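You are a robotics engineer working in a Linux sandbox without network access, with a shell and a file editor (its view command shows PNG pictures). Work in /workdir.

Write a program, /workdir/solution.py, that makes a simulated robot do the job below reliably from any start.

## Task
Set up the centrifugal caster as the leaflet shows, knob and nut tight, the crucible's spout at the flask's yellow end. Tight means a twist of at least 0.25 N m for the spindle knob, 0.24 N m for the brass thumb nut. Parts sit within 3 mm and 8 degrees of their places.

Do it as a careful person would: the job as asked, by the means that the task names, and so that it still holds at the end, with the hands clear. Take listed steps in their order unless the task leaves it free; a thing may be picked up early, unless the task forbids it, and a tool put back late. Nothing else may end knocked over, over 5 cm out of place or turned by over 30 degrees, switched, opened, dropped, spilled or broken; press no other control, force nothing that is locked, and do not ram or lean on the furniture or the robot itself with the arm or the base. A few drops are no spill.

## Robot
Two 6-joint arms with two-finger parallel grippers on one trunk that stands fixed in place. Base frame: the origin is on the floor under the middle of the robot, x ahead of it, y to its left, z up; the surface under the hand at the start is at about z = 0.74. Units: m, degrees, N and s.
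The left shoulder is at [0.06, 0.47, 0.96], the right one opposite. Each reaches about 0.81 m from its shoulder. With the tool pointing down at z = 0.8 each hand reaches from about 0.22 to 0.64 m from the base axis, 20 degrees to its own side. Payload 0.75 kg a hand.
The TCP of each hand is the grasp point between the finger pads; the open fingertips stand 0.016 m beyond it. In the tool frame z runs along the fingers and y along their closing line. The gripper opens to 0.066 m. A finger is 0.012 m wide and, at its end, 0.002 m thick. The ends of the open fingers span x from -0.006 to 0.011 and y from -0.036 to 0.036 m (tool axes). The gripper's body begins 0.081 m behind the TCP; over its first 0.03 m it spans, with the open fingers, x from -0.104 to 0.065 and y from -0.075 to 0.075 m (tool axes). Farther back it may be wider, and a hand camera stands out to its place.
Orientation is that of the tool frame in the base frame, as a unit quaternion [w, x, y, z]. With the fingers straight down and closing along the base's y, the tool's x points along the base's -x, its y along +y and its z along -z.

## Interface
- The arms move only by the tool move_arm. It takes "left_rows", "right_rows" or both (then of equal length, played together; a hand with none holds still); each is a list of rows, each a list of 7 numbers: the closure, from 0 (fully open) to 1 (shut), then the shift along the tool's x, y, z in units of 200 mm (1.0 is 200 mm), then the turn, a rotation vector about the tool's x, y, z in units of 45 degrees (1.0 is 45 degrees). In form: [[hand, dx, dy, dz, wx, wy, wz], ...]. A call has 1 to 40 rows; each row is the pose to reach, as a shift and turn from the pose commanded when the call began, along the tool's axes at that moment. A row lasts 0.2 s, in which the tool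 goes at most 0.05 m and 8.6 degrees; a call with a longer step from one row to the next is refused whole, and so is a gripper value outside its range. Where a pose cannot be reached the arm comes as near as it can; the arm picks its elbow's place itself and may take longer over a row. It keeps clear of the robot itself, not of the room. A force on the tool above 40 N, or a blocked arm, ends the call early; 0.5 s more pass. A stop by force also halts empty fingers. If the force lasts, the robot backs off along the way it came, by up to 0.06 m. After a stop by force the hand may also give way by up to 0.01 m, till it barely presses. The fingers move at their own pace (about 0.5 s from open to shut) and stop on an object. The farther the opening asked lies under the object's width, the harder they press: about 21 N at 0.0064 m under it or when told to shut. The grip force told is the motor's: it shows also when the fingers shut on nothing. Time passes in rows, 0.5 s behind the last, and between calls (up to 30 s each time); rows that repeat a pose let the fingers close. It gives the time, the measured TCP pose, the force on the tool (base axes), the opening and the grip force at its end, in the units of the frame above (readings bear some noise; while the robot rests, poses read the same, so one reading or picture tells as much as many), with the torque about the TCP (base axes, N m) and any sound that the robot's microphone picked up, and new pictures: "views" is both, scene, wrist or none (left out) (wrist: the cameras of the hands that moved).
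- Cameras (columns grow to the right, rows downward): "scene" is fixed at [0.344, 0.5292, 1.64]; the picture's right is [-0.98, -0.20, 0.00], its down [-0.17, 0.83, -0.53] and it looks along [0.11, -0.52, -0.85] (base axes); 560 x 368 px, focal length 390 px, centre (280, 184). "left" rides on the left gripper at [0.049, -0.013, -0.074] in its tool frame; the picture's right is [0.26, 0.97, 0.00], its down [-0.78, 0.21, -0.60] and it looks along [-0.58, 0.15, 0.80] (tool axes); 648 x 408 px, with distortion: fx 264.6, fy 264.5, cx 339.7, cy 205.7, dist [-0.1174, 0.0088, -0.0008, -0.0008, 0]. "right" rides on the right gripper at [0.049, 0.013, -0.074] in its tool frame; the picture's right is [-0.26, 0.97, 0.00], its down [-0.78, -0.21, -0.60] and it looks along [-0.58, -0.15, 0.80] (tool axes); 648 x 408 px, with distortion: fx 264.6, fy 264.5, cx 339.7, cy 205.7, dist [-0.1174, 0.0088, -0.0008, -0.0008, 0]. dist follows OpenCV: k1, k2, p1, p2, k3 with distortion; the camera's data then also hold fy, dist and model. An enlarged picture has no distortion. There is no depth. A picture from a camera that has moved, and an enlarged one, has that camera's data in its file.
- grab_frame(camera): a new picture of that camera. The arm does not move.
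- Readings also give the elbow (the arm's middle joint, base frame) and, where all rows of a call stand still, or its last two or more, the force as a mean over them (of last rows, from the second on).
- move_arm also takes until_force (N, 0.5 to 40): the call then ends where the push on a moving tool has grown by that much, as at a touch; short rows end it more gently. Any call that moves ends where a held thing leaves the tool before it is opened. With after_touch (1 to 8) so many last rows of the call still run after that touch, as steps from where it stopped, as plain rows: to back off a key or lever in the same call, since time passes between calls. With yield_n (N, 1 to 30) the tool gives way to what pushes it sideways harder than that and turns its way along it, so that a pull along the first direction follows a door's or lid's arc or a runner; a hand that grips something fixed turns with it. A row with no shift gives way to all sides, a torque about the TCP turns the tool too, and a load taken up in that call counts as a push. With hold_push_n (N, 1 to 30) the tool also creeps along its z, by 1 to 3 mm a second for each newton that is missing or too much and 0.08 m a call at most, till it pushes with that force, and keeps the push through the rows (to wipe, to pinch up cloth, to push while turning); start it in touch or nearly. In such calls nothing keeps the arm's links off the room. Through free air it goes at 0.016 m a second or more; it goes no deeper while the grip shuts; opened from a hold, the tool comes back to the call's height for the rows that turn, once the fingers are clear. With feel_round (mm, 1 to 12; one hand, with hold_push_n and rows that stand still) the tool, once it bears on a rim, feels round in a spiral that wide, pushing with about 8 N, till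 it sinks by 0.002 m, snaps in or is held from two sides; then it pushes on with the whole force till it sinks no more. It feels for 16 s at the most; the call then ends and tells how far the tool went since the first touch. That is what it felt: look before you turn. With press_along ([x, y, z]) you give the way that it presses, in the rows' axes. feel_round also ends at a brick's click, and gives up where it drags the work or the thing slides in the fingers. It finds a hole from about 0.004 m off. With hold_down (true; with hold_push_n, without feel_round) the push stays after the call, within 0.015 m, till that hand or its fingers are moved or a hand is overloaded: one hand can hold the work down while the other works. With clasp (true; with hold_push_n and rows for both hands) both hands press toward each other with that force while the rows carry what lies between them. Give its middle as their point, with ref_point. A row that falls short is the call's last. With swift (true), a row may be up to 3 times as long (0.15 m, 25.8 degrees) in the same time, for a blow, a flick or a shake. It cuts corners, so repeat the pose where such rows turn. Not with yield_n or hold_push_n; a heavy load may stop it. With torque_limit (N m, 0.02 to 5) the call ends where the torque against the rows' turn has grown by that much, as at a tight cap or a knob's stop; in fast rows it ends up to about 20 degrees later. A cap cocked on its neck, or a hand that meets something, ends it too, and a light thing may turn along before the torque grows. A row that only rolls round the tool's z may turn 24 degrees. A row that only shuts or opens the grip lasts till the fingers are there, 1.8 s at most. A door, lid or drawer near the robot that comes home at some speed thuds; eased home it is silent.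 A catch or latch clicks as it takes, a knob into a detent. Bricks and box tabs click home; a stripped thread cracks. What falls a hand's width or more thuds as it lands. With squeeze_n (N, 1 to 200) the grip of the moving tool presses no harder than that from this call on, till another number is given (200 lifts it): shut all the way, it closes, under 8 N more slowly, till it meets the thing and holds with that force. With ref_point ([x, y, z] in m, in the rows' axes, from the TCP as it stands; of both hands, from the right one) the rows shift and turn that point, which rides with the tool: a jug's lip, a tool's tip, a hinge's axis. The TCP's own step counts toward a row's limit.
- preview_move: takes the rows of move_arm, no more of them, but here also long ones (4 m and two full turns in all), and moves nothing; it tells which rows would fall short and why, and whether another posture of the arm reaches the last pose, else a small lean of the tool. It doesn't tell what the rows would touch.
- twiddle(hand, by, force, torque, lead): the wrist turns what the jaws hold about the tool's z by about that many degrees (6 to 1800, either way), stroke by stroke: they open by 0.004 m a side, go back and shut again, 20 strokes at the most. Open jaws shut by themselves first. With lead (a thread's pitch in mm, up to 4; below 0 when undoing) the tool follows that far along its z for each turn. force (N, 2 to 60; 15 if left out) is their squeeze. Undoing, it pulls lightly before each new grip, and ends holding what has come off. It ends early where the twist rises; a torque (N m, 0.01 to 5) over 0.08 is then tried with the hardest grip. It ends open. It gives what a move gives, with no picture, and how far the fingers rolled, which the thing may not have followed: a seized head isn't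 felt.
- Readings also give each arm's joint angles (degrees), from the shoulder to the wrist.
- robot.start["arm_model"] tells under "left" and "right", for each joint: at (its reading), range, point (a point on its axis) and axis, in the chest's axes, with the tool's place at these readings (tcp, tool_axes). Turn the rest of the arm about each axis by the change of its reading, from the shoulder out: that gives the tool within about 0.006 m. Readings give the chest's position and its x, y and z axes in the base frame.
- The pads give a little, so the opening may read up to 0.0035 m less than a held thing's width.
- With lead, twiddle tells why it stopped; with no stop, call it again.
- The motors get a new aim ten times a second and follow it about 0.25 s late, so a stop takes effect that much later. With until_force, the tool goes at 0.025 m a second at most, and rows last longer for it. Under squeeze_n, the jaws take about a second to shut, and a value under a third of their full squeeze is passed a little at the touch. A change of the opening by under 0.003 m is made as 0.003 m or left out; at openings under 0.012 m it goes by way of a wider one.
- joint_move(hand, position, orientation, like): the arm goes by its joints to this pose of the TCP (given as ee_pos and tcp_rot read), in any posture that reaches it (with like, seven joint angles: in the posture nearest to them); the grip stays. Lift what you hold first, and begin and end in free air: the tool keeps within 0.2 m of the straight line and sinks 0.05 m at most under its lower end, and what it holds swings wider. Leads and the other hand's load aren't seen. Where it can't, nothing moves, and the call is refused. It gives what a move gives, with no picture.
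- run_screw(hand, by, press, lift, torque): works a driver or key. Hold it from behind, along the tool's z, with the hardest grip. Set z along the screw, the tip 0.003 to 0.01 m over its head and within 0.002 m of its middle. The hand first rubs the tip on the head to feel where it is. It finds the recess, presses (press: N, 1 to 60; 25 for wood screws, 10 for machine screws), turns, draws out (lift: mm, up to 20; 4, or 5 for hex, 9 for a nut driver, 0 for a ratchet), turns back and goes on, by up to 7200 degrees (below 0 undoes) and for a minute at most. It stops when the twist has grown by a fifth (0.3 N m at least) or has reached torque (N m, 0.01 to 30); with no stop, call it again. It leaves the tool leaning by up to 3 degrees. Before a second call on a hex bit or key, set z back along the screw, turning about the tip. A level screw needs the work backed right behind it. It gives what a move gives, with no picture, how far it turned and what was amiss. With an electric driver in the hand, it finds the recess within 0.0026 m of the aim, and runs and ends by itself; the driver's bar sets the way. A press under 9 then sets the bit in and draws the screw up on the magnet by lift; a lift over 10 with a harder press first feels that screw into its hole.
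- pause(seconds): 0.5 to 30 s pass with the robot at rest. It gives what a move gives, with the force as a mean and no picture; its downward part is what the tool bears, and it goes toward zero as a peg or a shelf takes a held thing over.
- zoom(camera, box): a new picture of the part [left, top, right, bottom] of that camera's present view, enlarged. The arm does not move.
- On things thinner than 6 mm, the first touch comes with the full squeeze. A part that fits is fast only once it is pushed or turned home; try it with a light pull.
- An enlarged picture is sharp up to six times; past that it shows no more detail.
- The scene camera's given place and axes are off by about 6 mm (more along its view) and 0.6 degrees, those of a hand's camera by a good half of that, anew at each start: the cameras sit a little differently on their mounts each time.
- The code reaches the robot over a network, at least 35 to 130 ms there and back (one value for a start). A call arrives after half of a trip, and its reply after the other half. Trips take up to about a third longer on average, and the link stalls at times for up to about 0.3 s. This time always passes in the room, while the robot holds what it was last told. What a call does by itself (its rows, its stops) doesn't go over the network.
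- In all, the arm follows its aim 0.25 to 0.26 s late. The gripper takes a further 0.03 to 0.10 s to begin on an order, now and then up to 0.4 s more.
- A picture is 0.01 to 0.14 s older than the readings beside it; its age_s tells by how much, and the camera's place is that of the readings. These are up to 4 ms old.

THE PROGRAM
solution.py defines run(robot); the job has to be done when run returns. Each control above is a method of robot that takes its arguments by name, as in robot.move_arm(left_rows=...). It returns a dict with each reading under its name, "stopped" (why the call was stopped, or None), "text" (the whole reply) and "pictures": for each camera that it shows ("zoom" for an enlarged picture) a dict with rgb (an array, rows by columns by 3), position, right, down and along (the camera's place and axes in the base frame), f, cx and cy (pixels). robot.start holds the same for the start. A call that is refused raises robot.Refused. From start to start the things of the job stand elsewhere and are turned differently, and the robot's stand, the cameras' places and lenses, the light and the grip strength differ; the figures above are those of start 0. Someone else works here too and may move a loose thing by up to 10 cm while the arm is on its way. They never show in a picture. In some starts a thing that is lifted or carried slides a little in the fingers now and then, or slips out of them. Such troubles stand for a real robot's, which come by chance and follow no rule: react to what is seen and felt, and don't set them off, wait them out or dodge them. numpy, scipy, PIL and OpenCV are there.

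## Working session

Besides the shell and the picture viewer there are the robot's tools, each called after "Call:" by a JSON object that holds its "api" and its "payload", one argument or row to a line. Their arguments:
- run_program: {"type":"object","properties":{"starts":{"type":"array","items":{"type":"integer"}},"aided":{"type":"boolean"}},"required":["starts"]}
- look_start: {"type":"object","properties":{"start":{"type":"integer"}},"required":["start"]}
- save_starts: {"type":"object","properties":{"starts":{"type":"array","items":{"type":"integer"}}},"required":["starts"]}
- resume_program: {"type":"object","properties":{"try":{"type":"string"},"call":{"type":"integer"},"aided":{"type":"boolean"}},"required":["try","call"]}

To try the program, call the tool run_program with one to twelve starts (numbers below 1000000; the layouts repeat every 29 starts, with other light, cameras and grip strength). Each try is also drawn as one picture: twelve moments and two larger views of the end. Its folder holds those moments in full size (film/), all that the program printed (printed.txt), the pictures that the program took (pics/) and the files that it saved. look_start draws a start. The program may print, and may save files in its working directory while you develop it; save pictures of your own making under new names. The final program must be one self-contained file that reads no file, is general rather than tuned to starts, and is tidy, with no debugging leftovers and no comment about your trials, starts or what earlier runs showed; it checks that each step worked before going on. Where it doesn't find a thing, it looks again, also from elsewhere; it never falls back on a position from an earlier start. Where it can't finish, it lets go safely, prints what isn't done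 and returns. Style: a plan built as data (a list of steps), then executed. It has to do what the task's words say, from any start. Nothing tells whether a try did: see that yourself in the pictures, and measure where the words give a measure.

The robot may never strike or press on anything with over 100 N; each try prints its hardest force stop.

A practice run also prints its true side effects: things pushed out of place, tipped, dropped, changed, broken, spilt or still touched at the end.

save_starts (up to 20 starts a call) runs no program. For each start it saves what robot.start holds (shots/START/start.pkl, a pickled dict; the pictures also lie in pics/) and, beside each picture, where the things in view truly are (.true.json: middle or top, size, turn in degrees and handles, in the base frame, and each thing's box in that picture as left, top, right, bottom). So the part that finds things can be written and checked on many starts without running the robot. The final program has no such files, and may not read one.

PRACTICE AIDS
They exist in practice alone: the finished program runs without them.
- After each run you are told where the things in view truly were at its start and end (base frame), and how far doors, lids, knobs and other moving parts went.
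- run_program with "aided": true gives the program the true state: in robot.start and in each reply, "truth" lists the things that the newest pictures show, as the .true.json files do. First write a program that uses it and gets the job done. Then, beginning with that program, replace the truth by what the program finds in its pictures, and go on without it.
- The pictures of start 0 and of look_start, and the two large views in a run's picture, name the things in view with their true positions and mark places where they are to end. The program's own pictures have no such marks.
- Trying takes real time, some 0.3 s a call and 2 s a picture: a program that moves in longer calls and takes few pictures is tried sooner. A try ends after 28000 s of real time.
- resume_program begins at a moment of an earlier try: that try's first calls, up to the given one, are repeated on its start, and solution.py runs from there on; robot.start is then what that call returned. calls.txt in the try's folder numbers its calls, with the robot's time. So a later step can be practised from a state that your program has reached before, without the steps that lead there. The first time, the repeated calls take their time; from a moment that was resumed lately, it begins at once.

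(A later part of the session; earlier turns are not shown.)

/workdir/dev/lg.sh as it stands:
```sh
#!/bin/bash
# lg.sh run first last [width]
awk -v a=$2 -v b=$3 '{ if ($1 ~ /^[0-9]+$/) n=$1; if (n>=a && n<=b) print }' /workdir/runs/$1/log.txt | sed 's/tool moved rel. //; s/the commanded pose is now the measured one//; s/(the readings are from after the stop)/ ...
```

```bash
cd /workdir; cat src/g_place.py
```

```text
# ------------------------------------------------------------------ what is where

FLASK_ON_REST = 6 * MM
VIEWS = [(0.36, 0.10), (0.22, 0.12), (0.47, 0.15), (0.52, 0.30), (0.36, 0.32), (0.22, 0.33),
         (0.29, 0.02), (0.42, 0.23), (0.29, 0.22), (0.56, 0.42), (0.42, 0.45)]


def resting_height(body):
    return BENCH + FLASK_ON_REST * (body.name == "flask")


class Workplace:
    """The two hands and all that they have seen."""

    def __init__(self, robot):
        self.robot, self.hands = robot, [Hand(robot, side) for side in ("left", "right")]
        self.base, self.rotor, self.rest, self.leaflet, self.loose = None, None, None, None, []
        self.lost, self.obstacles, self.misgrasps = [], [], Counter()

    def things(self):
        return [body for body in [self.base, self.rotor, self.rest, self.leaflet] + self.loose + self.obstacles
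                if body and not body.held]

    def screens(self, hand):
        return [hand.jaws()] + [body for body in [hand.held] + self.things() if body and body not in self.obstacles]

    def miss(self, part, hand):
        """Take in that a part is no longer where it was thought to be."""
        if part.held:
            hand.empty()
        self.loose.remove(part)
        self.lost.append(part)

    # -------------------------------------------------------------- moving clear of things

    def gap_around(self, T, shape, skip=None, far=0.02):
        """The room between a shape at T and the things."""
        skin = apply(T, shape.skin)
        low, high = skin.min(0), skin.max(0)
        for thing in self.things():
            theirs, their_low, their_high = thing.extent()
            if thing is not skip and max(*(low - their_high), *(their_low - high)) < far:
                far = thing.shape.distance(apply(inv(thing.T), skin), far)
                far = shape.distance(apply(inv(T), theirs), far)
        return far

    def headroom(self, points):
        """The room over the bench and over low things that may stand beside the parts."""
        return (points[:, 2] - BENCH - 0.045 * (abs(points[:, 1] - self.base.T[1, 3]) > 0.41)).min()

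    def clearance(self, hand, T, opening, skip=None):
        """The room around the fingers, and around the rest of the gripper and the forearm."""
        fingers = self.gap_around(T, jaws_shape(round(opening / MM)), skip)
        q = joints_for(hand.shoulder, T)
        forearm = self.gap_around(pose(wrist_of(T), rz(q[0]) @ ry(q[1] + q[2] - np.pi / 2)), FOREARM_SHAPE)
        return fingers, min(self.gap_around(T, GRIPPER, skip), forearm, self.headroom(apply(T, GRIPPER.skin)))

    def crossing(self, hand, start, goal):
        """Poses from one to the other that are in reach, turning either way round, or None."""
        spin = Rotation.from_matrix(goal[:3, :3] @ start[:3, :3].T).as_quat()
        short = wrap(2 * np.arctan2(spin[2], spin[3]))
        for angle in (short, short - np.copysign(2 * np.pi, short)):
            rest = rotvec((rz(angle) @ start[:3, :3]).T @ goal[:3, :3])
            count = int(max(norm(wrist_of(goal) - wrist_of(start)) / 0.03, (abs(angle) + norm(rest)) / (6 * DEG))) + 2
            poses = [pose(wrist_of(start) * (1 - t) + wrist_of(goal) * t, rz(angle * t) @ start[:3, :3] @ turn(rest * t))
                     @ pose(UP * HAND) for t in np.linspace(0, 1, count)]
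            path = np.array([hand.readings_for(T) for T in poses])
            if (abs(np.clip(path, *JOINT_RANGE) - path)[1:, 3:] == 0).all() and abs(np.diff(path, axis=0)).max() < 1:
                return poses
        if not hand.held:
            first, last = hand.readings_for(start), hand.readings_for(goal)
            return [hand.true_pose(q) for q in np.linspace(first, last, int(abs(last - first).max() / (5 * DEG)) + 2)]

    def passes(self, hand, T, room):
        jaws = jaws_shape(round(hand.gap / MM))
        if min(*self.clearance(hand, T, hand.gap), self.headroom(apply(T, jaws.corners))) < room \
                or hand.trunk_room(hand.readings_for(T)) < 4 * MM:
            return False
        if not hand.held:
            return True
        skin = apply(T @ hand.held.T, hand.held.shape.skin)
        return min(self.gap_around(T @ hand.held.T, hand.held.shape), self.headroom(skin),
                   np.maximum(skin[:, 0] - TRUNK_FRONT, skin[:, 2] - TRUNK_TOP).min() + 0.01) >= room

    def travel(self, hand, goal):
        """Up, across at the lowest height that clears everything, and down to the goal."""
        for other in self.hands:
            if other is not hand and goal is not hand.home and norm((other.T - other.home)[:3, 3]) > 0.06:
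                self.travel(other, other.home)
        start = hand.T
        for height in np.arange(min(start[2, 3], goal[2, 3]), 1.12, 0.02):
            ends = [raised(T, max(0, height - T[2, 3])) for T in (start, goal)]
            poses = self.crossing(hand, *ends)
            if poses and (not self.base or all(self.passes(hand, T, 0.016) for T in poses)):
                down = np.linspace(ends[1][2, 3] - goal[2, 3], 0, int((ends[1][2, 3] - goal[2, 3]) / 0.02) + 2)
                if hand.held:
                    hand.follow(hand.line(ends[0]))
                hand.follow(hand.line(ends[0], 0.03) + poses + [raised(goal, dz) for dz in down])
                return
        raise Trouble(f"the {hand.side} hand has no clear way")

    # -------------------------------------------------------------- looking

    def measure(self, hand, picture, free, reach, start=None):
        """Fit the bodies and the hand's pose to a picture; keep the result if the first body fits."""
        bodies, before = list(free), {body: body.T for body in free}
        carrier, covariance = fit([picture], hand.T, slack(8, 8, 2.5, 2.5), free, self.screens(hand), reach, start)
        first = bodies[0]
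        if first in self.loose and first.kind.symmetry == 1:
            wrong = first.support < 0.48 or marks_support(picture, carrier, first, self.screens(hand)) < 0.42
        else:
            wrong = first.support < (0.55 if first in self.loose else 0.5)
        if wrong or first.seen < 40:
            for body in bodies:
                body.T = before[body]
            return False
        hand.learn(carrier, 6 * covariance[:6, :6] + np.diag(slack(0.1, 0.1, 0.05, 0.05) ** 2))
        change = covariance[6:, :6] @ np.linalg.solve(covariance[:6, :6], between(carrier, hand.T))
        for body, x in zip(bodies, change.reshape(-1, 6)):
            body.T = body.T @ step(x)
        return True

    def look(self, hand, free, doubt, focus=None):
        """Look closely at the first of these bodies, which may seem off by `doubt`, and at what is held."""
        target = next(iter(free))
        focus = apply(target.T, target.shape.corners) if focus is None else focus
        points = apply(inv(hand.T), focus)
        if hand.held:
            near = apply(hand.held.T, hand.held.shape.skin)
            points = np.vstack([points, near[norm(near) < 0.07]])
        picture = hand.picture(points, doubt + 3 * MM)
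        if hand.held:
            self.find_held(hand, picture)
        expected, middle = target.T, focus.mean(0)
        ray = middle - (hand.T @ hand.mount)[:3, 3]
        start = None
        if doubt > 3 * MM:
            spins = (0,) if target.kind.symmetry == ROUND or doubt < 8 * MM else (-4 * DEG, 0, 4 * DEG)
            depths = np.linspace(-doubt, doubt, 2 * int(doubt / norm(ray) * 25) + 3) * 0.7
            snap(picture, hand.T, target, [pose(middle + unit(ray) * depth, rz(spin)) @ pose(-middle) @ expected
                                           for depth, spin in product(depths, spins)], self.screens(hand), doubt)
            if target.name == "arm" and target in self.loose:
                slide_along(picture, hand.T, target, self.screens(hand), doubt)
            start, target.T = expected @ inv(target.T) @ hand.T, expected
        depths = apply(in_camera(picture, hand.T, target), outline(picture, hand.T, target, most=100)[0])[:, 2]
        return self.measure(hand, picture, free, 3.5 * MM * picture.f / np.median([*depths, norm(ray)]), start)

    def find_held(self, hand, picture):
        """Measure how the part sits in the fingers, where it may have slid or swung."""
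        part, screens = hand.held, self.screens(hand)
        if not hand.holds():
            raise Trouble(f"the {part.name} is not in the fingers")
        if part.name != "arm" and share_seen(picture, hand.T, part, screens) < 0.3:
            return
        before, results = part.T, []
        for swings in (None, (0,), (-6, -3, 3, 6), (-24, -18, -12, 12, 18, 24)):
            if swings:
                snap(picture, hand.T, part, [pose(PAD, ry(a * DEG)) @ pose(-PAD) @ before for a in swings],
                     screens, 8 * MM)
            for reach in (20, 8):
                fit([picture], hand.T, slack(), {part: slack(2, 2, 3, 3 * (part.kind.symmetry < ROUND))},
                    screens, reach)
            results.append((part.support, part.T))
            if part.support > 0.75:
                break
        part.support, part.T = max(results, key=itemgetter(0))
        if part.support < 0.4:
            part.T = before
            raise Trouble(f"the {part.name} does not show in the fingers")

    def sight(self, hand, part, doubt):
        """Look closely at a part that lies on the bench, or at the stretch of it near the fingers."""
        skin = apply(part.T, part.shape.skin)
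        away = norm(skin - hand.T[:3, 3])
        free = {part: slack(15, 0.2, 0.1, 8 * (part.kind.symmetry < ROUND))}
        return self.look(hand, free, doubt, skin[away < np.hypot(away.min(), 0.08)])

    # -------------------------------------------------------------- searching

    def search(self, hand, picture, name):
        """The thing of this name that the picture shows and a closer look confirms, or None."""
        screens, kind, found = self.screens(hand), KINDS[name], []
        view = PlanView(picture, hand.T, [body for body in screens if body is not self.rest])
        if self.base:
            view.seen &= (abs(GRID - self.base.T[:2, 3] + (0.1, 0)) < (0.38, 0.45)).all(-1)
        for poses in view.guesses(kind, 8):
            body = Body(name, poses[0])
            score = snap(picture, hand.T, body, [raised(T, resting_height(body) - BENCH) for T in poses], screens, 0.01)
            if score > (0.25 if kind.tint == GREEN else 0.42) and share_seen(picture, hand.T, body, screens) > 0.6:
                found.append((score, body))
        for _, body in sorted(found, key=lambda guess: -guess[0])[:3]:
            close = hand.picture(apply(inv(hand.T) @ body.T, body.shape.corners), 0.012)
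            if self.confirm(hand, close, body, screens, view.bench):
                return body, close
        return None, None

    def confirm(self, hand, picture, body, screens, bench):
        """Whether the body, or the body turned end for end, has the picture's edges and its own tint."""
        marked, results = body.kind.symmetry == 1 and body.name != "base", []
        for guess in [body.T, body.T @ body.shape.end_for_end][:1 + marked]:
            snap(picture, hand.T, body, [guess @ pose(R=rz(a * DEG)) for a in (-6, -3, -1.5, 0, 1.5, 3, 6)],
                 screens, 0.012)
            if body.name == "arm":
                fit([picture], hand.T, slack(), {body: slack(8, 8, 1, 4)}, screens, 14)
                slide_along(picture, hand.T, body, screens, 0.08)
            for reach in (14, 7):
                fit([picture], hand.T, slack(), {body: slack(8, 8, 3, 4)}, screens, reach)
            marks = np.nan_to_num(marks_support(picture, hand.T, body, screens)) if marked else 1
            results.append((marks, body.support, body.T))
        marks, body.support, body.T = max(results, key=lambda result: result[0] + result[1])
        x, y, z, length, width = np.array(body.kind.patch) * MM
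        spots = [(x + a * length, y + b * width, z) for a, b in product(np.linspace(-0.42, 0.42, 8), repeat=2)]
        uv = picture.project(apply(in_camera(picture, hand.T, body), spots))
        u, v = uv[picture.shows(uv)].astype(int).T
        tinted = (likeness(picture.tone[v, u] @ TINT.T - bench, body.kind.tint) > 0.2).sum() > 0.25 * len(spots)
        lies = abs(body.T[2, 3] - resting_height(body)) < (0.025 if self.base else 0.07) and tilt_of(body.T) < 12 * DEG
        return marks > 0.5 and body.support > (0.45 if body.name == "arm" else 0.6) and tinted and lies

    def views(self, near=None):
        """The hands' places for a look at the bench; those that show the point `near` come first."""
        views = [(hand, pose((x, y * hand.sign, 1.02), DOWN)) for some in (VIEWS[:3], VIEWS[3:6], VIEWS[6:])
                 for hand in self.hands for x, y in some]
        return views if near is None else sorted(views, key=lambda view: norm(view[1][:2, 3] + (0.08, 0) - near[:2]))

    def pictures(self, views):
        """Go to one view after another and give the hand with its picture."""
        for hand, view in views:
            hand.grip(WIDEST)
            self.travel(hand, view)
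            if hand.mount is not hand.told_mount or hand.calibrate():
                yield hand, hand.picture()

    def find_base(self):
        """Find the caster's base, and set the readings of both hands right by it."""
        for finder, picture in self.pictures(self.views()):
            rough, _ = self.search(finder, picture, "base")
            if rough and all(self.orient(hand, rough.T[:3, 3]) for hand in
                             sorted(self.hands, key=lambda hand: norm(hand.shoulder - rough.T[:3, 3]))):
                return
            self.base = None
        raise Trouble("the caster's base is not to be seen")

    def orient(self, hand, spot):
        """Look at the base from the hand's own side. The first hand to see it fixes its pose."""
        heading = np.arctan2(*(spot - hand.shoulder)[1::-1])
        views = [(hand, pose((*spot[:2], 0.98), rz(heading + aside * DEG)) @ pose((-back, 0, 0), tool_turn(0, 0.4)))
                 for back, aside in ((0.08, 0), (0.1, 15), (0.1, -15), (0.13, 0))]
        for _, picture in self.pictures(view for view in views if hand.strain(view[1]) < np.inf):
            known, self.base = self.base, None
            seen, close = self.search(hand, picture, "base")
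            self.base = known or seen and self.base_with_pin(hand, seen.T)
            if seen and self.base:
                ends = round(wrap(yaw_of(self.base.T) - yaw_of(seen.T)) / np.pi)
                start = self.base.T @ inv(seen.T @ pose(R=rz(ends * np.pi))) @ hand.T
                if self.measure(hand, close, {self.base: slack()}, 6, start):
                    return True
            self.base = known
        return False

    def base_with_pin(self, hand, T):
        """The base seen at T, put level on the bench and turned the way that its drive pin shows, or None."""
        ends = [T, T @ pose(R=rz(np.pi))]
        hub = hand.picture(apply(inv(hand.T) @ T, circle(36, 66) * MM))
        contrasts = np.array([pin_contrast(hub, hand, end) for end in ends])
        if not contrasts.max() > 2 * contrasts.min():
            return None
        T = ends[contrasts.argmax()]
        level = flattened(T) @ inv(T) @ hand.T
        return Body("base", flattened(pose(wrist_of(hand.T) - wrist_of(level)) @ T))

    def survey(self, names, near=None):
        """Look from one place after another till these things are found. Gives what is still missing."""
        names = list(names)
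        for hand, picture in self.pictures(self.views(near) if names else ()):
            if share_seen(picture, hand.T, self.base, self.screens(hand)) > 0.5:
                self.look(hand, {self.base: slack()}, 0.015)
            for name in list(names):
                body, _ = self.search(hand, picture, name)
                if body and self.take_in(body, (hand.T @ hand.mount)[:3, 3]):
                    names.remove(name)
            if not names:
                break
        return names

    def take_in(self, body, eye):
        """Put a part that an eye has seen on the bench, unless a known thing is there."""
        ray = body.T[:3, 3] - eye
        body.T = pose(eye + ray * (resting_height(body) - eye[2]) / ray[2], rz(yaw_of(body.T)))
        if self.gap_around(body.T, body.shape, self.rest) < -5 * MM or \
                any(norm((body.T - other.T)[:3, 3]) < 0.02 for other in self.loose):
            return False
        self.loose.append(body)
        if body.name == "flask" and not self.rest:
            self.rest = Body("rest", flattened(body.T), shape=FLASK_REST)
        return True

    def find_leaflet(self):
        """Find the leaflet's stand with the scene camera, which the known things set right."""
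        scene = self.robot.start["pictures"]["scene"]
        camera, pictures = camera_pose(scene), [Picture(scene)]
        for hand in self.hands:
            self.travel(hand, hand.home)
            picture = Picture(self.robot.grab_frame(camera="scene")["pictures"]["scene"])
            _, uv, normal = map(np.vstack, zip(*[outline(picture, camera, body, (), 80) for body in self.things()]))
            picture.centre = picture.centre + best_shift(picture, uv, normal, 16, 1)[0]
            pictures.append(picture)
        score, T = leaflet_in(pictures, camera, self.base)
        if score < 0.25:
            raise Trouble("the leaflet is not to be seen")
        self.leaflet = Body("leaflet", T, shape=LEAFLET)
```

```bash
cd /workdir; cat src/h_grasp.py
```

```text
# ------------------------------------------------------------------ choosing grasps

# Where the fingers take a part, in its own frame (mm, degrees): the place of the pads, the headings that
# they may lean toward, the part's width there, the least height of a fingertip, the opening to come with,
# the cants to choose from, and a cost.
Pinch = namedtuple("Pinch", "at headings width tip opening cants cost")
LEVEL, CANTED = (0,), (0, -7, 7)
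PINCHES = {
    "arm": [Pinch((24, 0, 0), (0, 180), 40, 1, 54, (0, -4, 4, -8, 8), 0)],
    "collar": [Pinch((0, 0, 0), (0,), 32, 1.5, 52, LEVEL, 0)],
    "knob": [Pinch((0, 0, 0), (22.5,), 41, 5, 58, LEVEL, 0)],
    "large weight": [Pinch((0, 0, 0), (0,), 52, 1.5, 66, LEVEL, 0)],
    "small weight": [Pinch((0, 0, 0), (0,), 40, 1.5, 58, LEVEL, 0)],
    "nut": [Pinch((0, 0, 0), (15,), 30.5, 3, 48, LEVEL, 0)],
    "carriage": [Pinch((0, 0, 0), (0,), 49.6, 2, 66, CANTED, 0), Pinch((29.6, 0, 0), (90, -90), 4.3, 10, 15, LEVEL, 1.5)],
    "cradle": [Pinch((0, 0, 0), (0,), 56, 5, 66, CANTED, 0), Pinch((0, 14, 0), (90, -90), 40, 2, 50, LEVEL, 0.5)],
    "crucible": [Pinch((2, 0, 20), (0, 180), 38, 12, 56, CANTED, 0)]
    + [Pinch((0.6, 14.5 * side, 17), (-90 * side,), 52.6, 11, 66, LEVEL, 2) for side in (-1, 1)],
    "flask": [Pinch((0, 0, 22), (0, 180), 50, 8, 66, (0, -8, 8, -16, 16, -22, 22), 0)],
}
DRAGS = {"arm": [Pinch((179.5, 0, 0), (90, -90), 5, 22, 24, LEVEL, 2),
                 Pinch((-120, 0, 0), (0, 90, 180, -90), 8, 20, 26, LEVEL, 2)]}
PAD = np.array([3.5, 0, 10]) * MM
LEANS = np.arange(-24, 49, 4) * DEG
Grasp = namedtuple("Grasp", "G width opening cost slant")
Move = namedtuple("Move", "cost hand grasp goal")
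NO_MOVE = Move(np.inf, None, None, None)


def grasp_for(pinch, heading, lean, cant=0.0):
    """G is the tool's pose in the part's frame."""
    R = tool_turn(heading, lean, cant)
    tips = oblong(-1.3, 8.7, -pinch.opening / 2, pinch.opening / 2, 15) @ R.T
    at = np.maximum(pinch.at - R @ PAD / MM, (-np.inf, -np.inf, pinch.tip - tips[:, 2].min()))
    cost = pinch.cost + ((lean / DEG - 10) / 30) ** 2 + 1.5 * (cant / DEG / max(*pinch.cants, 1)) ** 2
    return Grasp(pose(at * MM, R), pinch.width * MM, pinch.opening * MM, cost, 0.0)


@lru_cache(None)
def grasps(name, sliding):
    shape = KINDS[name].shape
    every = [grasp_for(pinch, heading * DEG, lean, cant * DEG) for pinch in PINCHES[name] + DRAGS.get(name, []) * sliding
             for heading, lean, cant in product(pinch.headings, LEANS, pinch.cants)]
    return [grasp for grasp in every if GRIPPER.distance(apply(inv(grasp.G), shape.skin)) > 4 * MM
            and shape.distance(apply(grasp.G, GRIPPER.skin)) > 4 * MM
            and jaws_shape(round(release_opening(grasp) / MM)).distance(apply(inv(grasp.G), shape.skin)) > MM]


def release_opening(grasp):
    return min(grasp.opening, grasp.width + 0.01)


def backed(T, grasp, height):
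    """The tool's pose at this height on its way to a part at T: straight down, or slanting under the arm."""
    tool = T @ grasp.G
    return pose(height * (UP + grasp.slant * unit(tool[:3, 0] * (1, 1, 0)))) @ tool


def strain_at(hand, grasp, T, lift=0.04, load=0.0, taking=False):
    """The strain with a part at T and above it. The heavy arm may be tipped a little on its way onto the spindle."""
    on_bench = T[2, 3] < BENCH + 0.03
    for angle in np.arange(0, -13, -2.5) if load > HEAVY and not (taking or on_bench) else (0,):
        tool = hand.tipped(T @ grasp.G, T[:3, 3], angle * DEG) if angle else T @ grasp.G
        strain = hand.strain(tool, load, taking and on_bench)
        if strain < np.inf:
            strain = max(strain, hand.strain(raised(tool, lift), load))
        if strain < np.inf:
            break
    return strain - angle


def stances(hand, part, grasp, T, taking, lift=0.04, below=np.inf):
    """The poses like T in which the hand reaches the part with this grasp, by their cost."""
    count = min(part.kind.symmetry, 24)
    alike = [T @ pose(R=rz(2 * np.pi * k / count)) for k in range(count)]
    costs = [(strain_at(hand, grasp, A, lift, part.load, taking), A) for A in alike]
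    return sorted((stance for stance in costs if stance[0] < below), key=itemgetter(0))


def crowding(place, hand, part, grasp, T, taking):
    """The cost of tight room on the way to a part at T; infinite where something is in the way."""
    fingers, body = 1.0, 1.0
    for height in (0.001 if taking else 0.004, 0.02, 0.04, 0.06):
        tool = backed(T, grasp, height)
        fingers, body = np.minimum((fingers, body), place.clearance(
            hand, tool, grasp.opening if taking else release_opening(grasp), part))
        if taking and height > 0.01 and T[2, 3] < BENCH + 0.03:
            fingers = min(fingers, place.gap_around(tool @ inv(grasp.G), part.shape, part) + 2 * MM)
        if fingers < 0.5 * MM or body < 3 * MM:
            return np.inf
    blind = False
    if place.rotor:
        on_arm = inv(place.rotor.T) @ T
        middle = apply(on_arm, np.array([part.kind.patch[:3]]) * MM)
        blind = place.rotor.shape.hides((on_arm @ grasp.G @ hand.mount)[:3, 3], middle, 0).any()
    return (max(0, 0.016 - body) / 0.008) ** 2 + (max(0, 0.005 - fingers) / 0.004) ** 2 + grasp.slant + 1.5 * blind


def roomiest(place, hand, part, grasp, options, taking):
    """Of these stances the cheapest: its cost, the part's pose and the grasp."""
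    best = np.inf, None, grasp
    for (cost, T), slant in product(options, (0, 0.6, 1.4) if taking and place.rotor else (0,)):
        if cost + slant < best[0]:
            slanted = grasp._replace(slant=slant)
            best = min(best, (cost + crowding(place, hand, part, slanted, T, taking), T, slanted), key=itemgetter(0))
    return best


def moves(place, part, start, goal, lift=0.04):
    """The ways to take a part from `start` to `goal` in one grasp, cheapest first. Either may be None."""
    queue = []
    for hand, grasp in product(place.hands, grasps(part.name, part.sliding)):
        ends = [(0, None)] if goal is None else stances(hand, part, grasp, goal, False, lift)
        begins = ends and ([(0, None)] if start is None else stances(hand, part, grasp, start, True))
        if begins:
            grasp = grasp._replace(cost=grasp.cost + place.misgrasps[part.name, hand, grasp.width])
            heappush(queue, (grasp.cost + 0.5 * begins[0][0] + ends[0][0], len(queue), hand, grasp, begins, ends))
    while queue:
        cost, number, hand, grasp, begins, ends = heappop(queue)
        if begins is None:
            yield Move(cost, hand, grasp, ends)
            continue
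        putting, end, _ = (0, None, None) if goal is None else roomiest(place, hand, part, grasp, ends, False)
        cost = grasp.cost + putting
        if start is not None and cost < np.inf:
            taking, begin, grasp = roomiest(place, hand, part, grasp, begins, True)
            cost += 0.5 * taking
            if cost < np.inf:
                grasp = grasp._replace(G=inv(start) @ begin @ grasp.G)
                end = None if goal is None else end @ inv(begin) @ start
        if cost < np.inf:
            heappush(queue, (cost, number, hand, grasp, None, end))


def free_poses(place, part):
    """Poses on the open bench, clear of the things and of the arm's place, each with a cost."""
    taken = np.ones(GRID.shape[:2], np.uint8)
    for thing in [thing for thing in place.things() if thing is not part] + [Body("arm", place.base.T)]:
        cells = (apply(thing.T, thing.shape.corners)[:, 1::-1] - GRID[0, 0, ::-1]) / CELL
        cv2.fillConvexPoly(taken, cv2.convexHull(cells.astype(np.int32)), 0)
    room = cv2.distanceTransform(taken, cv2.DIST_L2, 5) * CELL
    x, y = place.base.T[:2, 3]
    room[(GRID[..., 0] < max(0.2, x - 0.275)) | (GRID[..., 0] > x + 0.07) | (abs(GRID[..., 1] - y) > 0.36)] = 0
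    yaws = np.arange(0, 2 * np.pi / part.kind.symmetry - 0.01, np.pi / (12 if part.name == "arm" else 6))
    poses = []
    for spot, yaw in product(GRID[::8, ::10][room[::8, ::10] > 0.03], yaws):
        T = pose((*spot, BENCH), rz(yaw))
        cells = ((apply(T, part.shape.skin)[:, :2] - GRID[0, 0]) / CELL).astype(int)
        least = room[tuple(np.clip(cells, 0, np.array(room.shape) - 1).T)].min()
        if least > 8 * MM:
            poses.append(((max(0, 0.04 - least) / 0.02) ** 2 + 2 * norm(spot - part.T[:2, 3]), T))
    return poses


def best_move(place, part, start, goal, lift=0.04):
    return next(moves(place, part, start, goal, lift), NO_MOVE)


def pickups(place, part, most=24):
    return list(islice(moves(place, part, part.T, None), most))


def stopover(place, part, firsts, then=NO_MOVE, toward=None):
    """The best move, with one of the `firsts` grasps, to a free place: one where the move `then` can begin,
    or one that is nearer to the hand `toward`."""
    options = free_poses(place, part) if firsts else []
    if toward:
        options = [(cost + 20 * abs(norm(T[:2, 3] - toward.shoulder[:2]) - 0.45), T) for cost, T in options
                   if norm((T - part.T)[:3, 3]) > 0.04]
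    elif part.name == "flask" and place.rest:
        options = [(cost + 2, T) for cost, T in options]
        options += [(0, raised(place.rest.T @ pose(R=rz(a)), FLASK_ON_REST)) for a in (0, np.pi)]
    best = NO_MOVE
    for cost, T in sorted(options, key=itemgetter(0)):
        if then.hand and cost < best.cost:
            stands = stances(then.hand, part, then.grasp, T, True, below=best.cost - cost)
            cost += roomiest(place, then.hand, part, then.grasp, stands, True)[0]
        for taking, hand, grasp, _ in firsts:
            extra = cost + taking - firsts[0].cost
            if extra < best.cost:
                stands = [(strain, A) for strain, A in stances(hand, part, grasp, T, False, below=best.cost - extra)
                          if hand.gets_to(A @ grasp.G)]
                putting, end, _ = roomiest(place, hand, part, grasp, stands, False)
                best = min(best, Move(extra + putting - 0.3, hand, grasp, end), key=itemgetter(0))
    return best


def slide_for(place, part):
    """The move that slides a part over the bench toward a shoulder, away from the trunk and from other things."""
    def awkward(T):
        at = apply(T, middle)
        reach = min(norm(at[:2] - each.shoulder[:2]) for each in place.hands)
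        return max(reach, 0.5) + 2 * max(0, 0.29 - at[0]) - place.gap_around(T, part.shape, part)

    def clear(T):
        x, y, _ = T[:3, 3] - place.base.T[:3, 3]
        return (x > -0.22 or T[0, 3] > part.T[0, 3]) and (abs(y) < 0.3 or y * (T - part.T)[1, 3] < 0) \
            and place.gap_around(T, part.shape, part) > least \
            and strain_at(hand, grasp, T) + crowding(place, hand, part, grasp, T, False) < np.inf

    part.sliding, middle = True, np.array(PINCHES[part.name][0].at) * MM
    firsts, best = pickups(place, part), NO_MOVE
    part.sliding, least = False, min(8 * MM, place.gap_around(part.T, part.shape, part) - MM)
    for (cost, hand, grasp, _), way, spin in product(firsts[::6], np.arange(16) * np.pi / 8, (0, -2, 2, -4, 4)):
        pivot, last = (part.T @ grasp.G)[:3, 3], awkward(part.T)
        arm = (pivot - apply(part.T, middle)) * (1, 1, 0)
        trail = np.cross(arm, rz(way)[:, 0])[2] / (arm @ arm + 0.008) + spin * (norm(arm) < 0.05)
        for distance in np.arange(1, 10) * 0.012:
            T = pose(pivot + rz(way)[:, 0] * distance, rz(trail * distance)) @ pose(-pivot) @ part.T
            if awkward(T) > last - 2 * MM or not clear(T):
                break
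            last = awkward(T)
            best = min(best, Move(0.2 * cost + 0.1 * abs(spin) + 100 * last, hand, grasp, T), key=itemgetter(0))
    return best
```

```bash
cd /workdir; cat dev/l.sh dev/sum.sh; dev/l.sh 028_start68 100 152 220
```

```text
#!/bin/bash
/workdir/dev/lg.sh $1 $2 $3 400 | sed 's/M\[[^]]*\] //; s/pic[0-9]* //; s/-0\.0\b/0/g; s/\b0\.0\b/0/g; s/ok=True //; s/follow/f/; s/change //; s/sup //' | cut -c1-${4:-170}
#!/bin/bash
grep -E "^(==|TAKE|[a-z])|INSPECT|STOPPED|SOUND" /workdir/runs/$1/log.txt | sed 's/ true \[\[.*//; s/the commanded pose is now the measured one//; s/(the readings are from after the stop)//' | cut -c1-${2:-150}
  100 r arm 0.91/341 (-0.1 0.5 0.1)(0 0 0)
  101 r f 3 to (404.9 -101.5 762.1) miss (0.7 0.3 0.7)(0.2 -0.2 0) F(1.0 0.9 -0.4) gap 54.1/0
  102 r arm 0.90/400 (0.1 0.1 0.2)(0 0 0)
  103 r f 2 to (404.8 -101.6 758.1) miss (0.4 -0.5 -0.8)(-0.2 -0.1 -0.1) F(-3.2 -2.5 1.4) gap 53.7/0
  104 r grip 0 F(-1.2 -2.5 -0.5) gap 39.8/21.8
  105 r f 3 to (405.2 -101.9 779.4) miss (0.2 -0.1 -2.9)(-0.2 0.1 -0.1) F(1.4 0.2 -6.2) gap 39.8/22.1
  106 r held arm 0.91/446 (0.3 0 -0.3)(-0.2 -0.3 0) at (428.7 -105.8 759.2) tilt 0.3 true [[0.424, -0.099, 0.792] y172.0 t0 z[0.758, 0.826]]
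  107 r f 6 to (405.6 -101.9 876.5) miss (-0.2 1.8 -1.1)(0.1 0 0.3) F(-2.0 -2.5 -6.8) gap 39.8/22.1
  108 r f 23 to (433.9 27.5 777.4) miss (2.4 0.3 -2.1)(0.2 -0.4 0.1) F(7.5 8.7 -6.6) gap 39.8/21.9
  109 r held arm 0.85/447 (0.1 0 0.1)(0 0 0) at (441.4 49.5 757.4) tilt 0.2 true [[0.447, 0.04, 0.791] y-103.0 t1 z[0.756, 0.826]]
  110 r f 5 to (433.9 27.6 755.4) miss (1.0 2.7 2.0)(0.2 -0.4 -0.1) F(5.9 6.5 -5.0) gap 39.8/22.2
  111 r grip 50 F(0.7 1.0 -3.4) gap 50.0/0.1
  112 r f 3 to (434.4 31.8 787.9) miss (-0.3 -0.9 -5.1)(-0.6 0.3 0) F(4.5 5.3 -0.8) gap 50.0/0
  113 r arm 0.90/363 (0 1.8 0.6)(0.4 0 0)
TAKE arm l cost 14.0 w40 lean 43 cant 8 slant 0 at (441.4 53.1 740.0) to (597.0 46.7 802.0)
  114 l grip 54 F(1.8 -1.1 1.9) gap 54.1/0.1
  115 r f 21 to (280.0 -420.0 1060.0) miss (-0.4 1.6 0.6)(-0.1 0.1 0.1) F(1.8 -0.3 1.9) gap 50.0/0
  116 l f 30 to (434.9 34.6 821.5) miss (-0.5 0.3 -4.1)(0.5 0.4 0.3) F(-1.0 0.7 -1.0) gap 54.1/0
  117 l arm 0.88/465 (0 -2.5 -0.4)(-0.3 0.3 -0.2)
  118 l f 4 to (434.5 36.5 785.5) miss (-2.1 0.9 1.0)(0.1 0.1 -0.2) F(-1.9 0.2 0) gap 54.1/0
  119 l arm 0.94/457 (0 -0.3 0.3)(0.1 -0.2 0)
  120 l f 3 to (434.7 36.9 765.5) miss (-0.8 0 0.4)(-0.1 0.1 0) F(-2.0 0.9 -0.1) gap 54.1/0
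  121 l arm 0.95/458 (0 0 0.2)(0 0 0)
  122 l f 3 to (434.7 36.9 761.4) miss (-1.0 0.1 -1.5)(-0.1 0.2 0.1) F(-2.8 -0.2 0.9) gap 54.1/0.1
  123 l f 1 to (434.7 36.9 761.4) miss (1.0 0.3 0.1)(-0.1 -0.1 -0.2) F(1.6 -1.0 -0.7) gap 54.1/0.1
  124 l grip 0 F(2.0 -1.3 -1.1) gap 40.5/22.2
  125 l f 3 to (435.6 37.3 783.7) miss (-0.9 0.4 -2.6)(0 0.1 0.1) F(-4.0 2.6 -5.3) gap 40.1/21.6
  126 l held arm 0.96/450 (2.4 1.0 1.2)(-2.4 -0.1 2.5) at (441.7 55.4 757.9) tilt 3.4 true [[0.444, 0.044, 0.791] y-104.0 t3 z[0.757, 0.825]]
  127 l f 2 to (433.9 36.9 801.9) miss (1.2 -0.1 -1.5)(-0.1 0.1 0.2) F(2.9 -1.8 -6.1) gap 40.1/20.7
  128 l f 11 to (542.6 68.1 894.0) miss (4.1 -1.9 4.4)(-0.5 -0.9 0.1) F(3.9 -3.4 -5.3) gap 40.1/21.6
  129 l held arm 0.89/448 (0.1 0 -0.1)(0 0 0) at (540.1 84.1 874.8) tilt 1.0 true [[0.553, 0.076, 0.908] y-66.0 t1 z[0.872, 0.943]]
  129 l base ok=False 0.33/9 (0 0 0)(0 0 0)
  130 l f 6 to (580.1 43.2 881.1) miss (1.6 0.6 1.3)(0 -0.3 0.6) F(-6.0 2.7 -6.5) gap 40.1/21.1
  131 l held arm 0.90/448 (0 0 0)(0 0 0) at (575.0 61.7 859.5) tilt 0.5 true [[0.589, 0.055, 0.892] y-65.0 t0 z[0.859, 0.926]]
  131 l base ok=False 0.36/44 (0 0 0)(0 0 0)
  132 l f 8 to (603.5 27.7 871.1) miss (0.4 -1.5 -0.8)(-0.1 -0.1 0) F(-7.0 4.3 -5.6) gap 40.1/21.4
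  133 l held arm 0.93/449 (0 0 0.1)(-0.1 0 0) at (597.2 44.3 847.2) tilt 0.3 true [[0.612, 0.038, 0.88] y-66.0 t0 z[0.847, 0.914]]
  133 l base ok=False 0.78/27 (0 0 0)(0 0 0)
fit the arm: the caster's base does not show as it should
== RECOVER: call 133 t=203.0
  134 l f 6 to (604.3 25.0 930.8) miss (0.5 -0.2 -0.4)(-0.2 -0.1 -0.1) F(-1.1 0.8 -4.9) gap 40.1/20.8
fit the arm: there is no place to lay the arm down
== RECOVER: call 134 t=205.3
   STOPPED move_arm stopped in row 9 (left hand): the force on the tool passed its limit at 40 N ; 
  135 l f 7 to (603.4 25.7 991.5) miss (0.8 0.4 -54.3)(2.8 3.0 -0.3) F(-3.4 2.7 -4.0) gap 40.1/21.5
fit the arm: the left arm stopped: stopped in row 9 (left hand): the force on the tool passed its limit at 40 N ; 
== RECOVER: call 135 t=208.4
   STOPPED move_arm stopped in row 5 (left hand): the force on the tool passed its limit at 40 N ; 
  136 l f 7 to (602.6 27.1 998.4) miss (0.3 -1.0 -71.1)(2.5 4.3 0) F(4.1 -2.3 -1.9) gap 40.1/21.2
fit the arm: the left arm stopped: stopped in row 5 (left hand): the force on the tool passed its limit at 40 N ; 
== RECOVER: call 136 t=209.8
   STOPPED move_arm stopped in row 6 (left hand): the force on the tool passed its limit at 40 N ; 
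  137 l f 7 to (601.6 27.0 988.3) miss (2.0 -1.3 -54.3)(1.5 2.9 0) F(3.8 -2.0 -2.1) gap 40.1/20.9
fit the arm: the left arm stopped: stopped in row 6 (left hand): the force on the tool passed its limit at 40 N ; 
== RECOVER: call 137 t=211.5
   STOPPED move_arm stopped in row 7 (left hand): the arm was blocked; 
  138 l f 7 to (602.2 26.7 995.1) miss (2.2 -2.0 -56.1)(1.8 3.1 0.1) F(3.5 -2.1 -2.3) gap 40.1/20.3
fit the arm: the left arm stopped: stopped in row 7 (left hand): the arm was blocked; 
== RECOVER: call 138 t=213.4
   STOPPED move_arm stopped in row 6 (left hand): the force on the tool passed its limit at 40 N ; 
  139 l f 7 to (602.9 25.7 1000.2) miss (1.7 -1.4 -60.8)(2.2 3.8 0.1) F(5.0 -3.0 -2.8) gap 40.1/21.5
fit the arm: the left arm stopped: stopped in row 6 (left hand): the force on the tool passed its limit at 40 N ; 
== RECOVER: call 139 t=215.2
   STOPPED move_arm stopped in row 6 (left hand): the force on the tool passed its limit at 40 N ; 
  140 l f 7 to (603.0 25.4 1000.5) miss (2.7 -0.6 -60.8)(2.3 3.5 0.1) F(2.3 -0.8 -2.3) gap 40.1/21.3
fit the arm: the left arm stopped: stopped in row 6 (left hand): the force on the tool passed its limit at 40 N ; 
== RECOVER: call 140 t=216.8
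   STOPPED move_arm stopped in row 9 (left hand): the arm was blocked; 
  141 l f 7 to (604.1 25.8 1000.9) miss (2.9 -2.5 -42.9)(1.7 2.7 -0.1) F(-6.0 3.2 -4.8) gap 40.1/21.3
== RECOVER: call 141 t=219.2
   STOPPED move_arm stopped in row 6 (left hand): the force on the tool passed its limit at 40 N ; 
  142 l f 7 to (605.0 24.7 1019.4) miss (2.9 -2.5 -64.5)(2.6 4.5 0.1) F(4.0 -2.3 -3.9) gap 40.1/20.9
== RECOVER: call 142 t=220.8
   STOPPED move_arm stopped in row 5 (left hand): the force on the tool passed its limit at 40 N ; 
  143 l f 7 to (605.9 23.5 1016.2) miss (2.4 -1.7 -68.3)(2.9 4.2 0) F(3.6 -3.0 -2.6) gap 40.1/21.2
  144 l f 1 to (608.4 21.7 941.9) miss (1.6 -3.3 9.7)(-1.3 -0.8 -0.1) F(-2.2 1.5 -8.8) gap 40.1/21.3
   SOUND heard: thud
  145 l grip 50 F(0.2 0.6 -3.6) gap 50.0/0.1
== RECOVER: call 145 t=224.4
  146 l grip 62 F(-1.8 1.9 -3.9) gap 61.9/0
  147 l f 7 to (610.7 17.3 1026.6) miss (-2.4 0.9 23.1)(-1.6 -1.4 0.2) F(2.5 -1.1 0) gap 61.9/0.1
  148 JUMP
  149 r grip 62 F(-0.4 0.9 0.5) gap 61.9/0.1
  150 l f 26 to (280.0 420.0 1060.0) miss (-2.0 1.6 -2.4)(0 0.6 -0.3) F(2.1 0.4 0.9) gap 61.9/0.1
  151 r f 5 to (280.0 -420.0 1060.0) miss (0.2 1.9 -0.4)(-0.1 -0.1 0.1) F(-1.0 1.1 -1.9) gap 61.9/0.1
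```

```bash
cd /workdir; dev/l.sh 028_start48 80 118 220; cat dev/shows.py
```

```text
  80 r f 6 to (403.1 -223.2 756.3) miss (0.6 1.2 2.4)(0 -0.1 0) F(0.6 1.3 6.2) gap 49.5/29.9
  81 r grip 60 F(2.3 0.9 0.4) gap 59.4/0.1
  82 r f 3 to (404.9 -221.9 788.8) miss (-0.9 0 -4.3)(-0.3 0.2 -0.3) F(5.9 3.7 -2.2) gap 59.4/0
  83 r carriage 0.75/468 (1.6 0 -1.4)(-0.3 0.3 0.1)
== DONE make room for arm: call 83 t=125.7
TAKE arm r cost 14.2 w40 lean 43 cant -8 slant 0 at (412.1 42.6 740.0) to (611.6 12.3 802.0)
  84 r grip 54 F(4.1 2.3 -2.5) gap 54.6/0.1
  85 r f 27 to (414.8 14.2 821.4) miss (-0.5 0.4 0.7)(0.3 0 -0.1) F(5.2 2.9 0.5) gap 54.6/0
  86 r arm 0.85/470 (0 -4.4 0)(-0.2 0.1 -0.3)
  87 r f 4 to (414.6 17.9 785.4) miss (0.1 0.5 1.0)(-0.1 -0.1 0) F(-1.0 -0.8 -0.3) gap 54.6/0
  88 r arm 0.85/437 (0.6 0.2 -0.5)(0.1 0.3 -0.1)
  89 r f 3 to (413.6 17.9 765.4) miss (0.4 0.1 2.3)(0.2 -0.2 0) F(2.3 1.0 -1.2) gap 54.6/0
  90 r arm 0.86/459 (0 -0.2 0.2)(0.1 -0.1 0)
  91 r f 3 to (413.7 18.4 761.4) miss (-0.4 -0.6 -0.9)(-0.1 0.1 0.1) F(-1.5 -0.8 -1.4) gap 54.6/0
  92 r grip 0 F(1.0 0.6 0.3) gap 40.5/30.0
  93 r f 3 to (413.5 17.9 782.7) miss (0 -0.6 -3.0)(-0.2 0.2 0.1) F(-2.3 -1.5 -5.7) gap 40.0/28.8
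  94 r held arm 0.87/452 (2.1 -0.8 1.0)(2.3 0 -2.4) at (410.2 45.9 757.8) tilt 3.0 true [[0.405, 0.018, 0.791] y-81.0 t4 z[0.756, 0.825]]
  95 r f 1 to (412.1 17.9 780.8) miss (1.6 0.7 0)(0.3 -0.1 0) F(0.5 -0.2 -4.6) gap 40.0/28.8
  96 r f 11 to (539.6 -55.2 892.9) miss (2.3 0.4 -2.7)(-0.1 -0.1 -0.4) F(-4.4 -1.3 -7.1) gap 40.0/28.7
  97 r held arm 0.80/452 (0 0 0)(0.1 -0.1 -0.1) at (553.7 -29.3 868.3) tilt 0.3 true [[0.54, -0.055, 0.9] y-115.0 t0 z[0.867, 0.934]]
  97 r base ok=False 0.67/27 (0 0 0)(0 0 0)
  98 r f 6 to (576.2 -29.1 880.0) miss (0.1 0.7 -1.3)(0.1 0 -0.4) F(-0.2 -0.2 -6.3) gap 40.0/28.3
  99 r held arm 0.83/452 (0 0 0)(0.1 0 -0.1) at (588.3 -2.7 856.5) tilt 0.1 true [[0.575, -0.028, 0.888] y-115.0 t0 z[0.855, 0.922]]
  99 r base 0.84/63 (-0.1 -1.3 -0.7)(-0.2 0.1 0.2)
  100 r f 8 to (599.1 -12.9 870.0) miss (1.8 0.7 2.6)(0 -0.3 -0.2) F(-9.6 -7.3 -5.9) gap 40.0/28.2
  101 r held arm 0.85/403 (0 0 -0.1)(-0.1 0 0.2) at (612.6 13.8 851.4) tilt 0.2 true [[0.599, -0.01, 0.884] y-115.0 t0 z[0.85, 0.917]]
  101 r base 0.80/82 (0.5 -0.8 -0.8)(0.1 0.4 -0.1)
  102 r f 2 to (599.1 -12.8 868.9) miss (0.7 1.7 1.3)(0.2 -0.1 0.1) F(2.3 0.8 -5.4) gap 40.0/28.8
  103 r held arm 0.84/396 (0 0 0)(-0.1 0 0.1) at (611.7 14.5 848.2) tilt 0.2 true [[0.598, -0.009, 0.881] y-114.0 t1 z[0.847, 0.915]]
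  103 r base 0.85/82 (-0.1 -0.2 0)(0 0.1 0)
  104 r rub 3.5 (0 2.0 7.7)->(-0.7 -1.1 -10.2) tilt 1.0 F(-6.4 -3.8 -6.4) gap 39.8/27.8
  105 r held arm 0.82/408 (0.5 -0.9 2.0)(2.8 0.6 -1.6) at (611.3 12.1 829.6) tilt 3.6 true [[0.595, -0.01, 0.862] y-115.0 t4 z[0.827, 0.898]]
  105 r base 0.82/92 (0.3 0.4 -0.6)(0 0 0.1)
  106 r f 8 to (608.7 -18.3 839.4) miss (3.4 1.4 11.4)(0.9 -0.6 0) F(-9.4 -4.9 -1.7) gap 39.8/28.6
  107 r held arm 0.80/199 (-10.9 0.3 -8.4)(0.3 -29.7 -1.1) at (612.1 15.4 843.2) tilt 34.5 true [[0.603, -0.024, 0.862] y-85.0 t35 z[0.74, 0.984]]
  107 r base 0.79/84 (0.6 0.2 0.8)(-0.1 -0.1 0)
   STOPPED move_arm stopped in row 6 (right hand): the held thing left the tool; 
fit the arm: the right arm stopped: stopped in row 6 (right hand): the held thing left the tool; 
== RECOVER: call 108 t=168.4
  109 l grip 62 F(-1.6 -1.0 -1.9) gap 62.3/0
  110 r grip 12 F(-6.9 -4.3 -0.7) gap 12.1/0
  111 r f 6 to (606.8 -31.7 903.1) miss (-3.8 5.0 8.7)(0.3 -0.4 0.7) F(-7.3 -6.0 -2.6) gap 12.1/0.1
  112 JUMP
  113 r grip 66 F(12.2 6.8 0.9) gap 66.0/0
  114 r f 25 to (470.0 -150.0 1020.0) miss (-1.2 -0.5 -4.6)(-0.3 0.7 0.2) F(7.2 5.0 1.9) gap 66.0/0
  116 l grip 66 F(0.9 -0.1 1.3) gap 66.0/0
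  117 r f 16 to (280.0 -420.0 1060.0) miss (-1.2 -1.2 -1.8)(-0.1 0.2 0.1) F(0.9 0.2 -2.0) gap 66.0/0.1
  118 l f 16 to (470.0 150.0 1020.0) miss (-1.1 1.5 1.8)(-0.1 0.1 0) F(-6.9 6.3 -4.7) gap 66.0/0.1
import sys,os,cv2,numpy as np
# shows.py run:call ...
from lib import *
ims=[];Ls={}
for a in sys.argv[1:]:
    run,c=a.split(':'); run=glob.glob(f'/workdir/runs/{run}')[0].split('/')[-1]
    if run not in Ls: Ls[run]=runlog(run)
    L=Ls[run]; c=int(c)
    while 'file' not in L[c][2]: c-=1
    r=L[c][2]; d=load(r['file'])
    if 'fits' in r and not os.environ.get('RAW'):
        T,mount,bs,gap=r['fits'][-1]; pic=Picture(d,mount)
        im=draw(pic,T,[Body(*b) for b in bs]+[Body('jaws',np.eye(4),True,jaws_shape(round(gap/MM,1)))],s=1,gain=1.25)
    else: im=np.clip(d['rgb'][...,::-1]*1.25,0,255).astype(np.uint8)
    im=cv2.resize(im,(648,408)) if im.shape[:2]!=(408,648) else im.copy()
    cv2.putText(im,f'{run[9:]}:{c}',(5,20),0,0.7,(0,0,255),2); ims.append(im)
k=1 if len(ims)==1 else 2 if len(ims)<5 else 3
while len(ims)%k: ims.append(ims[0]*0)
im=np.vstack([np.hstack(ims[i:i+k]) for i in range(0,len(ims),k)])
if k==3: im=cv2.resize(im,None,fx=.75,fy=.75,interpolation=cv2.INTER_AREA)
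cv2.imwrite('/workdir/dev/a.png',im)
```

```bash
cd /workdir/dev; python3 shows.py 028_start48:103 028_start48:105 028_start48:107 028_start68:129 028_start68:131 028_start68:133; cat ../src/c_parts.py
```

```text
# ------------------------------------------------------------------ the caster's parts and the gripper

def add_pin(shape, x, y, r, z0, z1):
    return shape.lathe([(r, z0), (r, z1 - 1.3), (r - 1, z1)], x, y, 16)


def base_shape():
    s = Shape(3)
    s.loft([oblong(e - 79.7, 79.7 - e, e - 69.7, 69.7 - e, z, 3 - 0.9 * e) for e, z in
            ((2.5, 0), (0.75, 0.75), (0, 2.5), (0, 7.5), (0.75, 9.25), (2.5, 10))], soft=range(6))
    s.lathe([(61.8, 10), (60.5, 42.2), (59.7, 44.8), (48, 49.7)], soft=(1, 2, 3))
    s.spacing = 1.5
    s.lathe([(35.8, 49.7), (35.8, 61.7)], sides=32, soft=(0,))
    s.spacing = 1
    s.lathe([(5.5, 62), (5.5, 69), (5, 70.5)], sides=16, soft=(1, 2))
    for x, y, z in oblong(-67.2, 67.2, -57.3, 57.3, 11):
        s.mark(circle(3.8, z, x, y, 16))
    return add_pin(add_pin(s, 0, 0, 4.7, 69, 100), 24, 0, 3, 62, 71)


def arm_shape():
    s = Shape(3).box(-150, 182, -20, 20, 0, 12).box(177, 182, -20, 20, 12, 66)
    s.spacing = 1
    s.mark(circle(6.2, 12)).mark(circle(3.5, 12, 24, 0, 24))
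    for x, y in ((52, 0), (84, 0), (142, 11), (142, -11)):
        add_pin(s, x, y, 3, 12, 19)
    return add_pin(s, -120, 0, 4, 12, 64.5)


def disc_shape(r, top, hole, sides=48, boss=0):
    s = Shape().lathe([(r, boss), (r, top)], sides=sides).mark(circle(hole, top))
    return s.lathe([(r / 2, 0), (r / 2, boss)], drawn=False) if boss else s


def carriage_shape():
    s = Shape().box(-31.8, 31.8, -24.8, 24.8, 0.3, 15.8)
    s.solids = []
    s.box(-31.8, 31.8, -24.8, 24.8, 0, 8, drawn=False)
    for a in (-1, 1):
        s.box(*sorted((a * 27.5, a * 31.8)), -24.8, 24.8, 0, 15.8, drawn=False)
        s.box(-31.8, 31.8, *sorted((a * 20.5, a * 24.8)), 0, 15.8, drawn=False)
        s.mark(circle(3.6, 8.2, a * 16, 0, 20))
    return s.mark(oblong(-27.5, 27.5, -20.5, 20.5, 15.8)).mark(oblong(-27.2, 27.2, -20.2, 20.2, 8.2))


def cradle_shape():
    s = Shape().box(-20, 20, -9.6, 9.6, 0, 8, drawn=False)
    for a in (-1, 1):
        s.loft([[(x, a * y, z) for y, z in ((9.6, 0), (28, 0), (28, 24.3), (26, 24.3), (9.6, 8))]
                for x in (-20, 20)], crease=20)
        s.mark(circle(3.8, 8, 0, a * 11, 20))
        s.line((a * 20, -9.6, 8), (a * 20, 9.6, 8), UP, (a, 0, 0))
        s.line((a * 20, -9.6, 0), (a * 20, 9.6, 0), -UP, (a, 0, 0))
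    seam = np.isclose(abs(s.edges[:, 1]), 9.6 * MM) & (s.edges[:, 2] < 7.99 * MM)
    s.edges = s.edges[~seam]
    return s


def crucible_shape():
    s = Shape().loft([oblong(e - 25.7, 26.9 - e, e - 19.2, 19.2 - e, z, 11.2 - e / 2) for e, z in
                      ((2.2, 1), (0, 5), (0, 34), (1.8, 36))], soft=range(4))
    s.mark(oblong(-20.3, 21.5, -13.1, 13.1, 36.1, 6)).mark(circle(3.6, 41, 0, 26.1, 16)[:, [2, 0, 1]], (1, 0, 0))
    return s.loft([circle(r, x, 0, 26.1, 24)[:, [2, 0, 1]] for r, x in ((8.1, 26), (8.1, 39), (6, 41))], soft=range(3))


def flask_shape():
    def ring(r, x):
        return circle(r, x, 0, 25, 48)[:, [2, 0, 1]]

    s = Shape().loft([ring(25, -29.8), ring(25, 29.8)])
    for x in (-27.7, -20.5):
        for a, b in zip(ring(25.1, x), np.roll(ring(25.1, x), -1, 0)):
            outward = unit((a + b) / 2 - (x, 0, 25))
            s.line(a, b, outward, outward)
    return s.mark(ring(23.5, -29.8), (-1, 0, 0)).mark(ring(23.5, 29.8), (1, 0, 0))


@lru_cache(None)
def jaws_shape(gap):
    s = Shape()
    for a in (-1, 1):
        def at(x, y, z):
            return x, a * (gap / 2 + y), z

        s.loft([[at(x0, y0, z), at(x1, y0, z), at(x1, y1, z), at(x0, y1, z)] for x0, x1, y0, y1, z in
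                ((-1.3, 8.7, 0, 1.4, 14.9), (-19, 17.9, 4.9, 23.7, -34))])
        for x in (-9.1, 8.4):
            s.line(at(2, 1.75, -2.4), at(x, 4.9, -34), (0, -a, 0), (0, -a, 0))
        s.loft([[at(x0, 5, z), at(x1, 5, z), at(x2, 10, z), at(x2, y, z), at(x0, y, z)] for x0, x1, x2, y, z in
                ((-19, 18, 19, 24, -34), (-22, 22, 28, 40, -46), (-26, 25, 33, 40, -66))], drawn=False)
    return s


def gripper_shape():
    s = Shape(10).box(-28, 28, -75, 75, -111, -68).box(-30, 30, -30, 30, -200, -111)
    return s.box(-120, -28, -25, 25, -135, -78).box(28, 65, -27, 27, -100, -72)


# tint: log brightness, red over green and green over blue, against the bench.
# patch: middle, length and width of what has that tint, in mm. symmetry: like positions in a turn.
Kind = namedtuple("Kind", "shape tint patch symmetry mass")
GREEN, RED, YELLOW, BLUE = (-0.3, -0.21, 0.1), (-0.45, 0.7, 0.04), (0.0, 0.2, 0.85), (-0.55, -0.32, -0.35)
BLACK, GREY, WHITE = (-0.75, 0.0, -0.03), (-0.15, 0.0, -0.02), (0.4, 0.04, 0.05)
ROUND = 48
KINDS = {
    "base": Kind(base_shape(), GREEN, (0, 0, 20, 160, 140), 1, 0.0),
    "arm": Kind(arm_shape(), GREEN, (16, 0, 10, 332, 42), 1, 0.55),
    "collar": Kind(disc_shape(16, 10, 5.5), GREY, (0, 0, 8, 30, 30), ROUND, 0.05),
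    "knob": Kind(disc_shape(21, 20, 5.3, 8, 6), BLACK, (0, 0, 16, 38, 38), 8, 0.03),
    "large weight": Kind(disc_shape(26, 12, 4.6), RED, (0, 0, 10, 46, 46), ROUND, 0.2),
    "small weight": Kind(disc_shape(20, 12, 4.6), RED, (0, 0, 10, 36, 36), ROUND, 0.12),
    "nut": Kind(disc_shape(15.5, 14, 4.3, 12, 4), YELLOW, (0, 0, 12, 28, 28), 12, 0.05),
    "carriage": Kind(carriage_shape(), BLACK, (0, 0, 10, 64, 50), 2, 0.05),
    "cradle": Kind(cradle_shape(), BLUE, (0, 0, 14, 40, 56), 2, 0.05),
    "crucible": Kind(crucible_shape(), WHITE, (2, 0, 32, 54, 38), 1, 0.05),
    "flask": Kind(flask_shape(), YELLOW, (-24, 0, 45, 9, 44), 1, 0.2),
}
GRIPPER, FOREARM_SHAPE = gripper_shape(), Shape(20).box(-250, 25, -30, 30, -28, 28)
FLASK_REST = Shape(8).box(-35, 35, -36, 36, 0, 12)
LEAFLET = Shape(15).loft([[(-4, y, 0), (195, y, 0), (165, y, 275), (134, y, 275)] for y in (-222, 222)])
```

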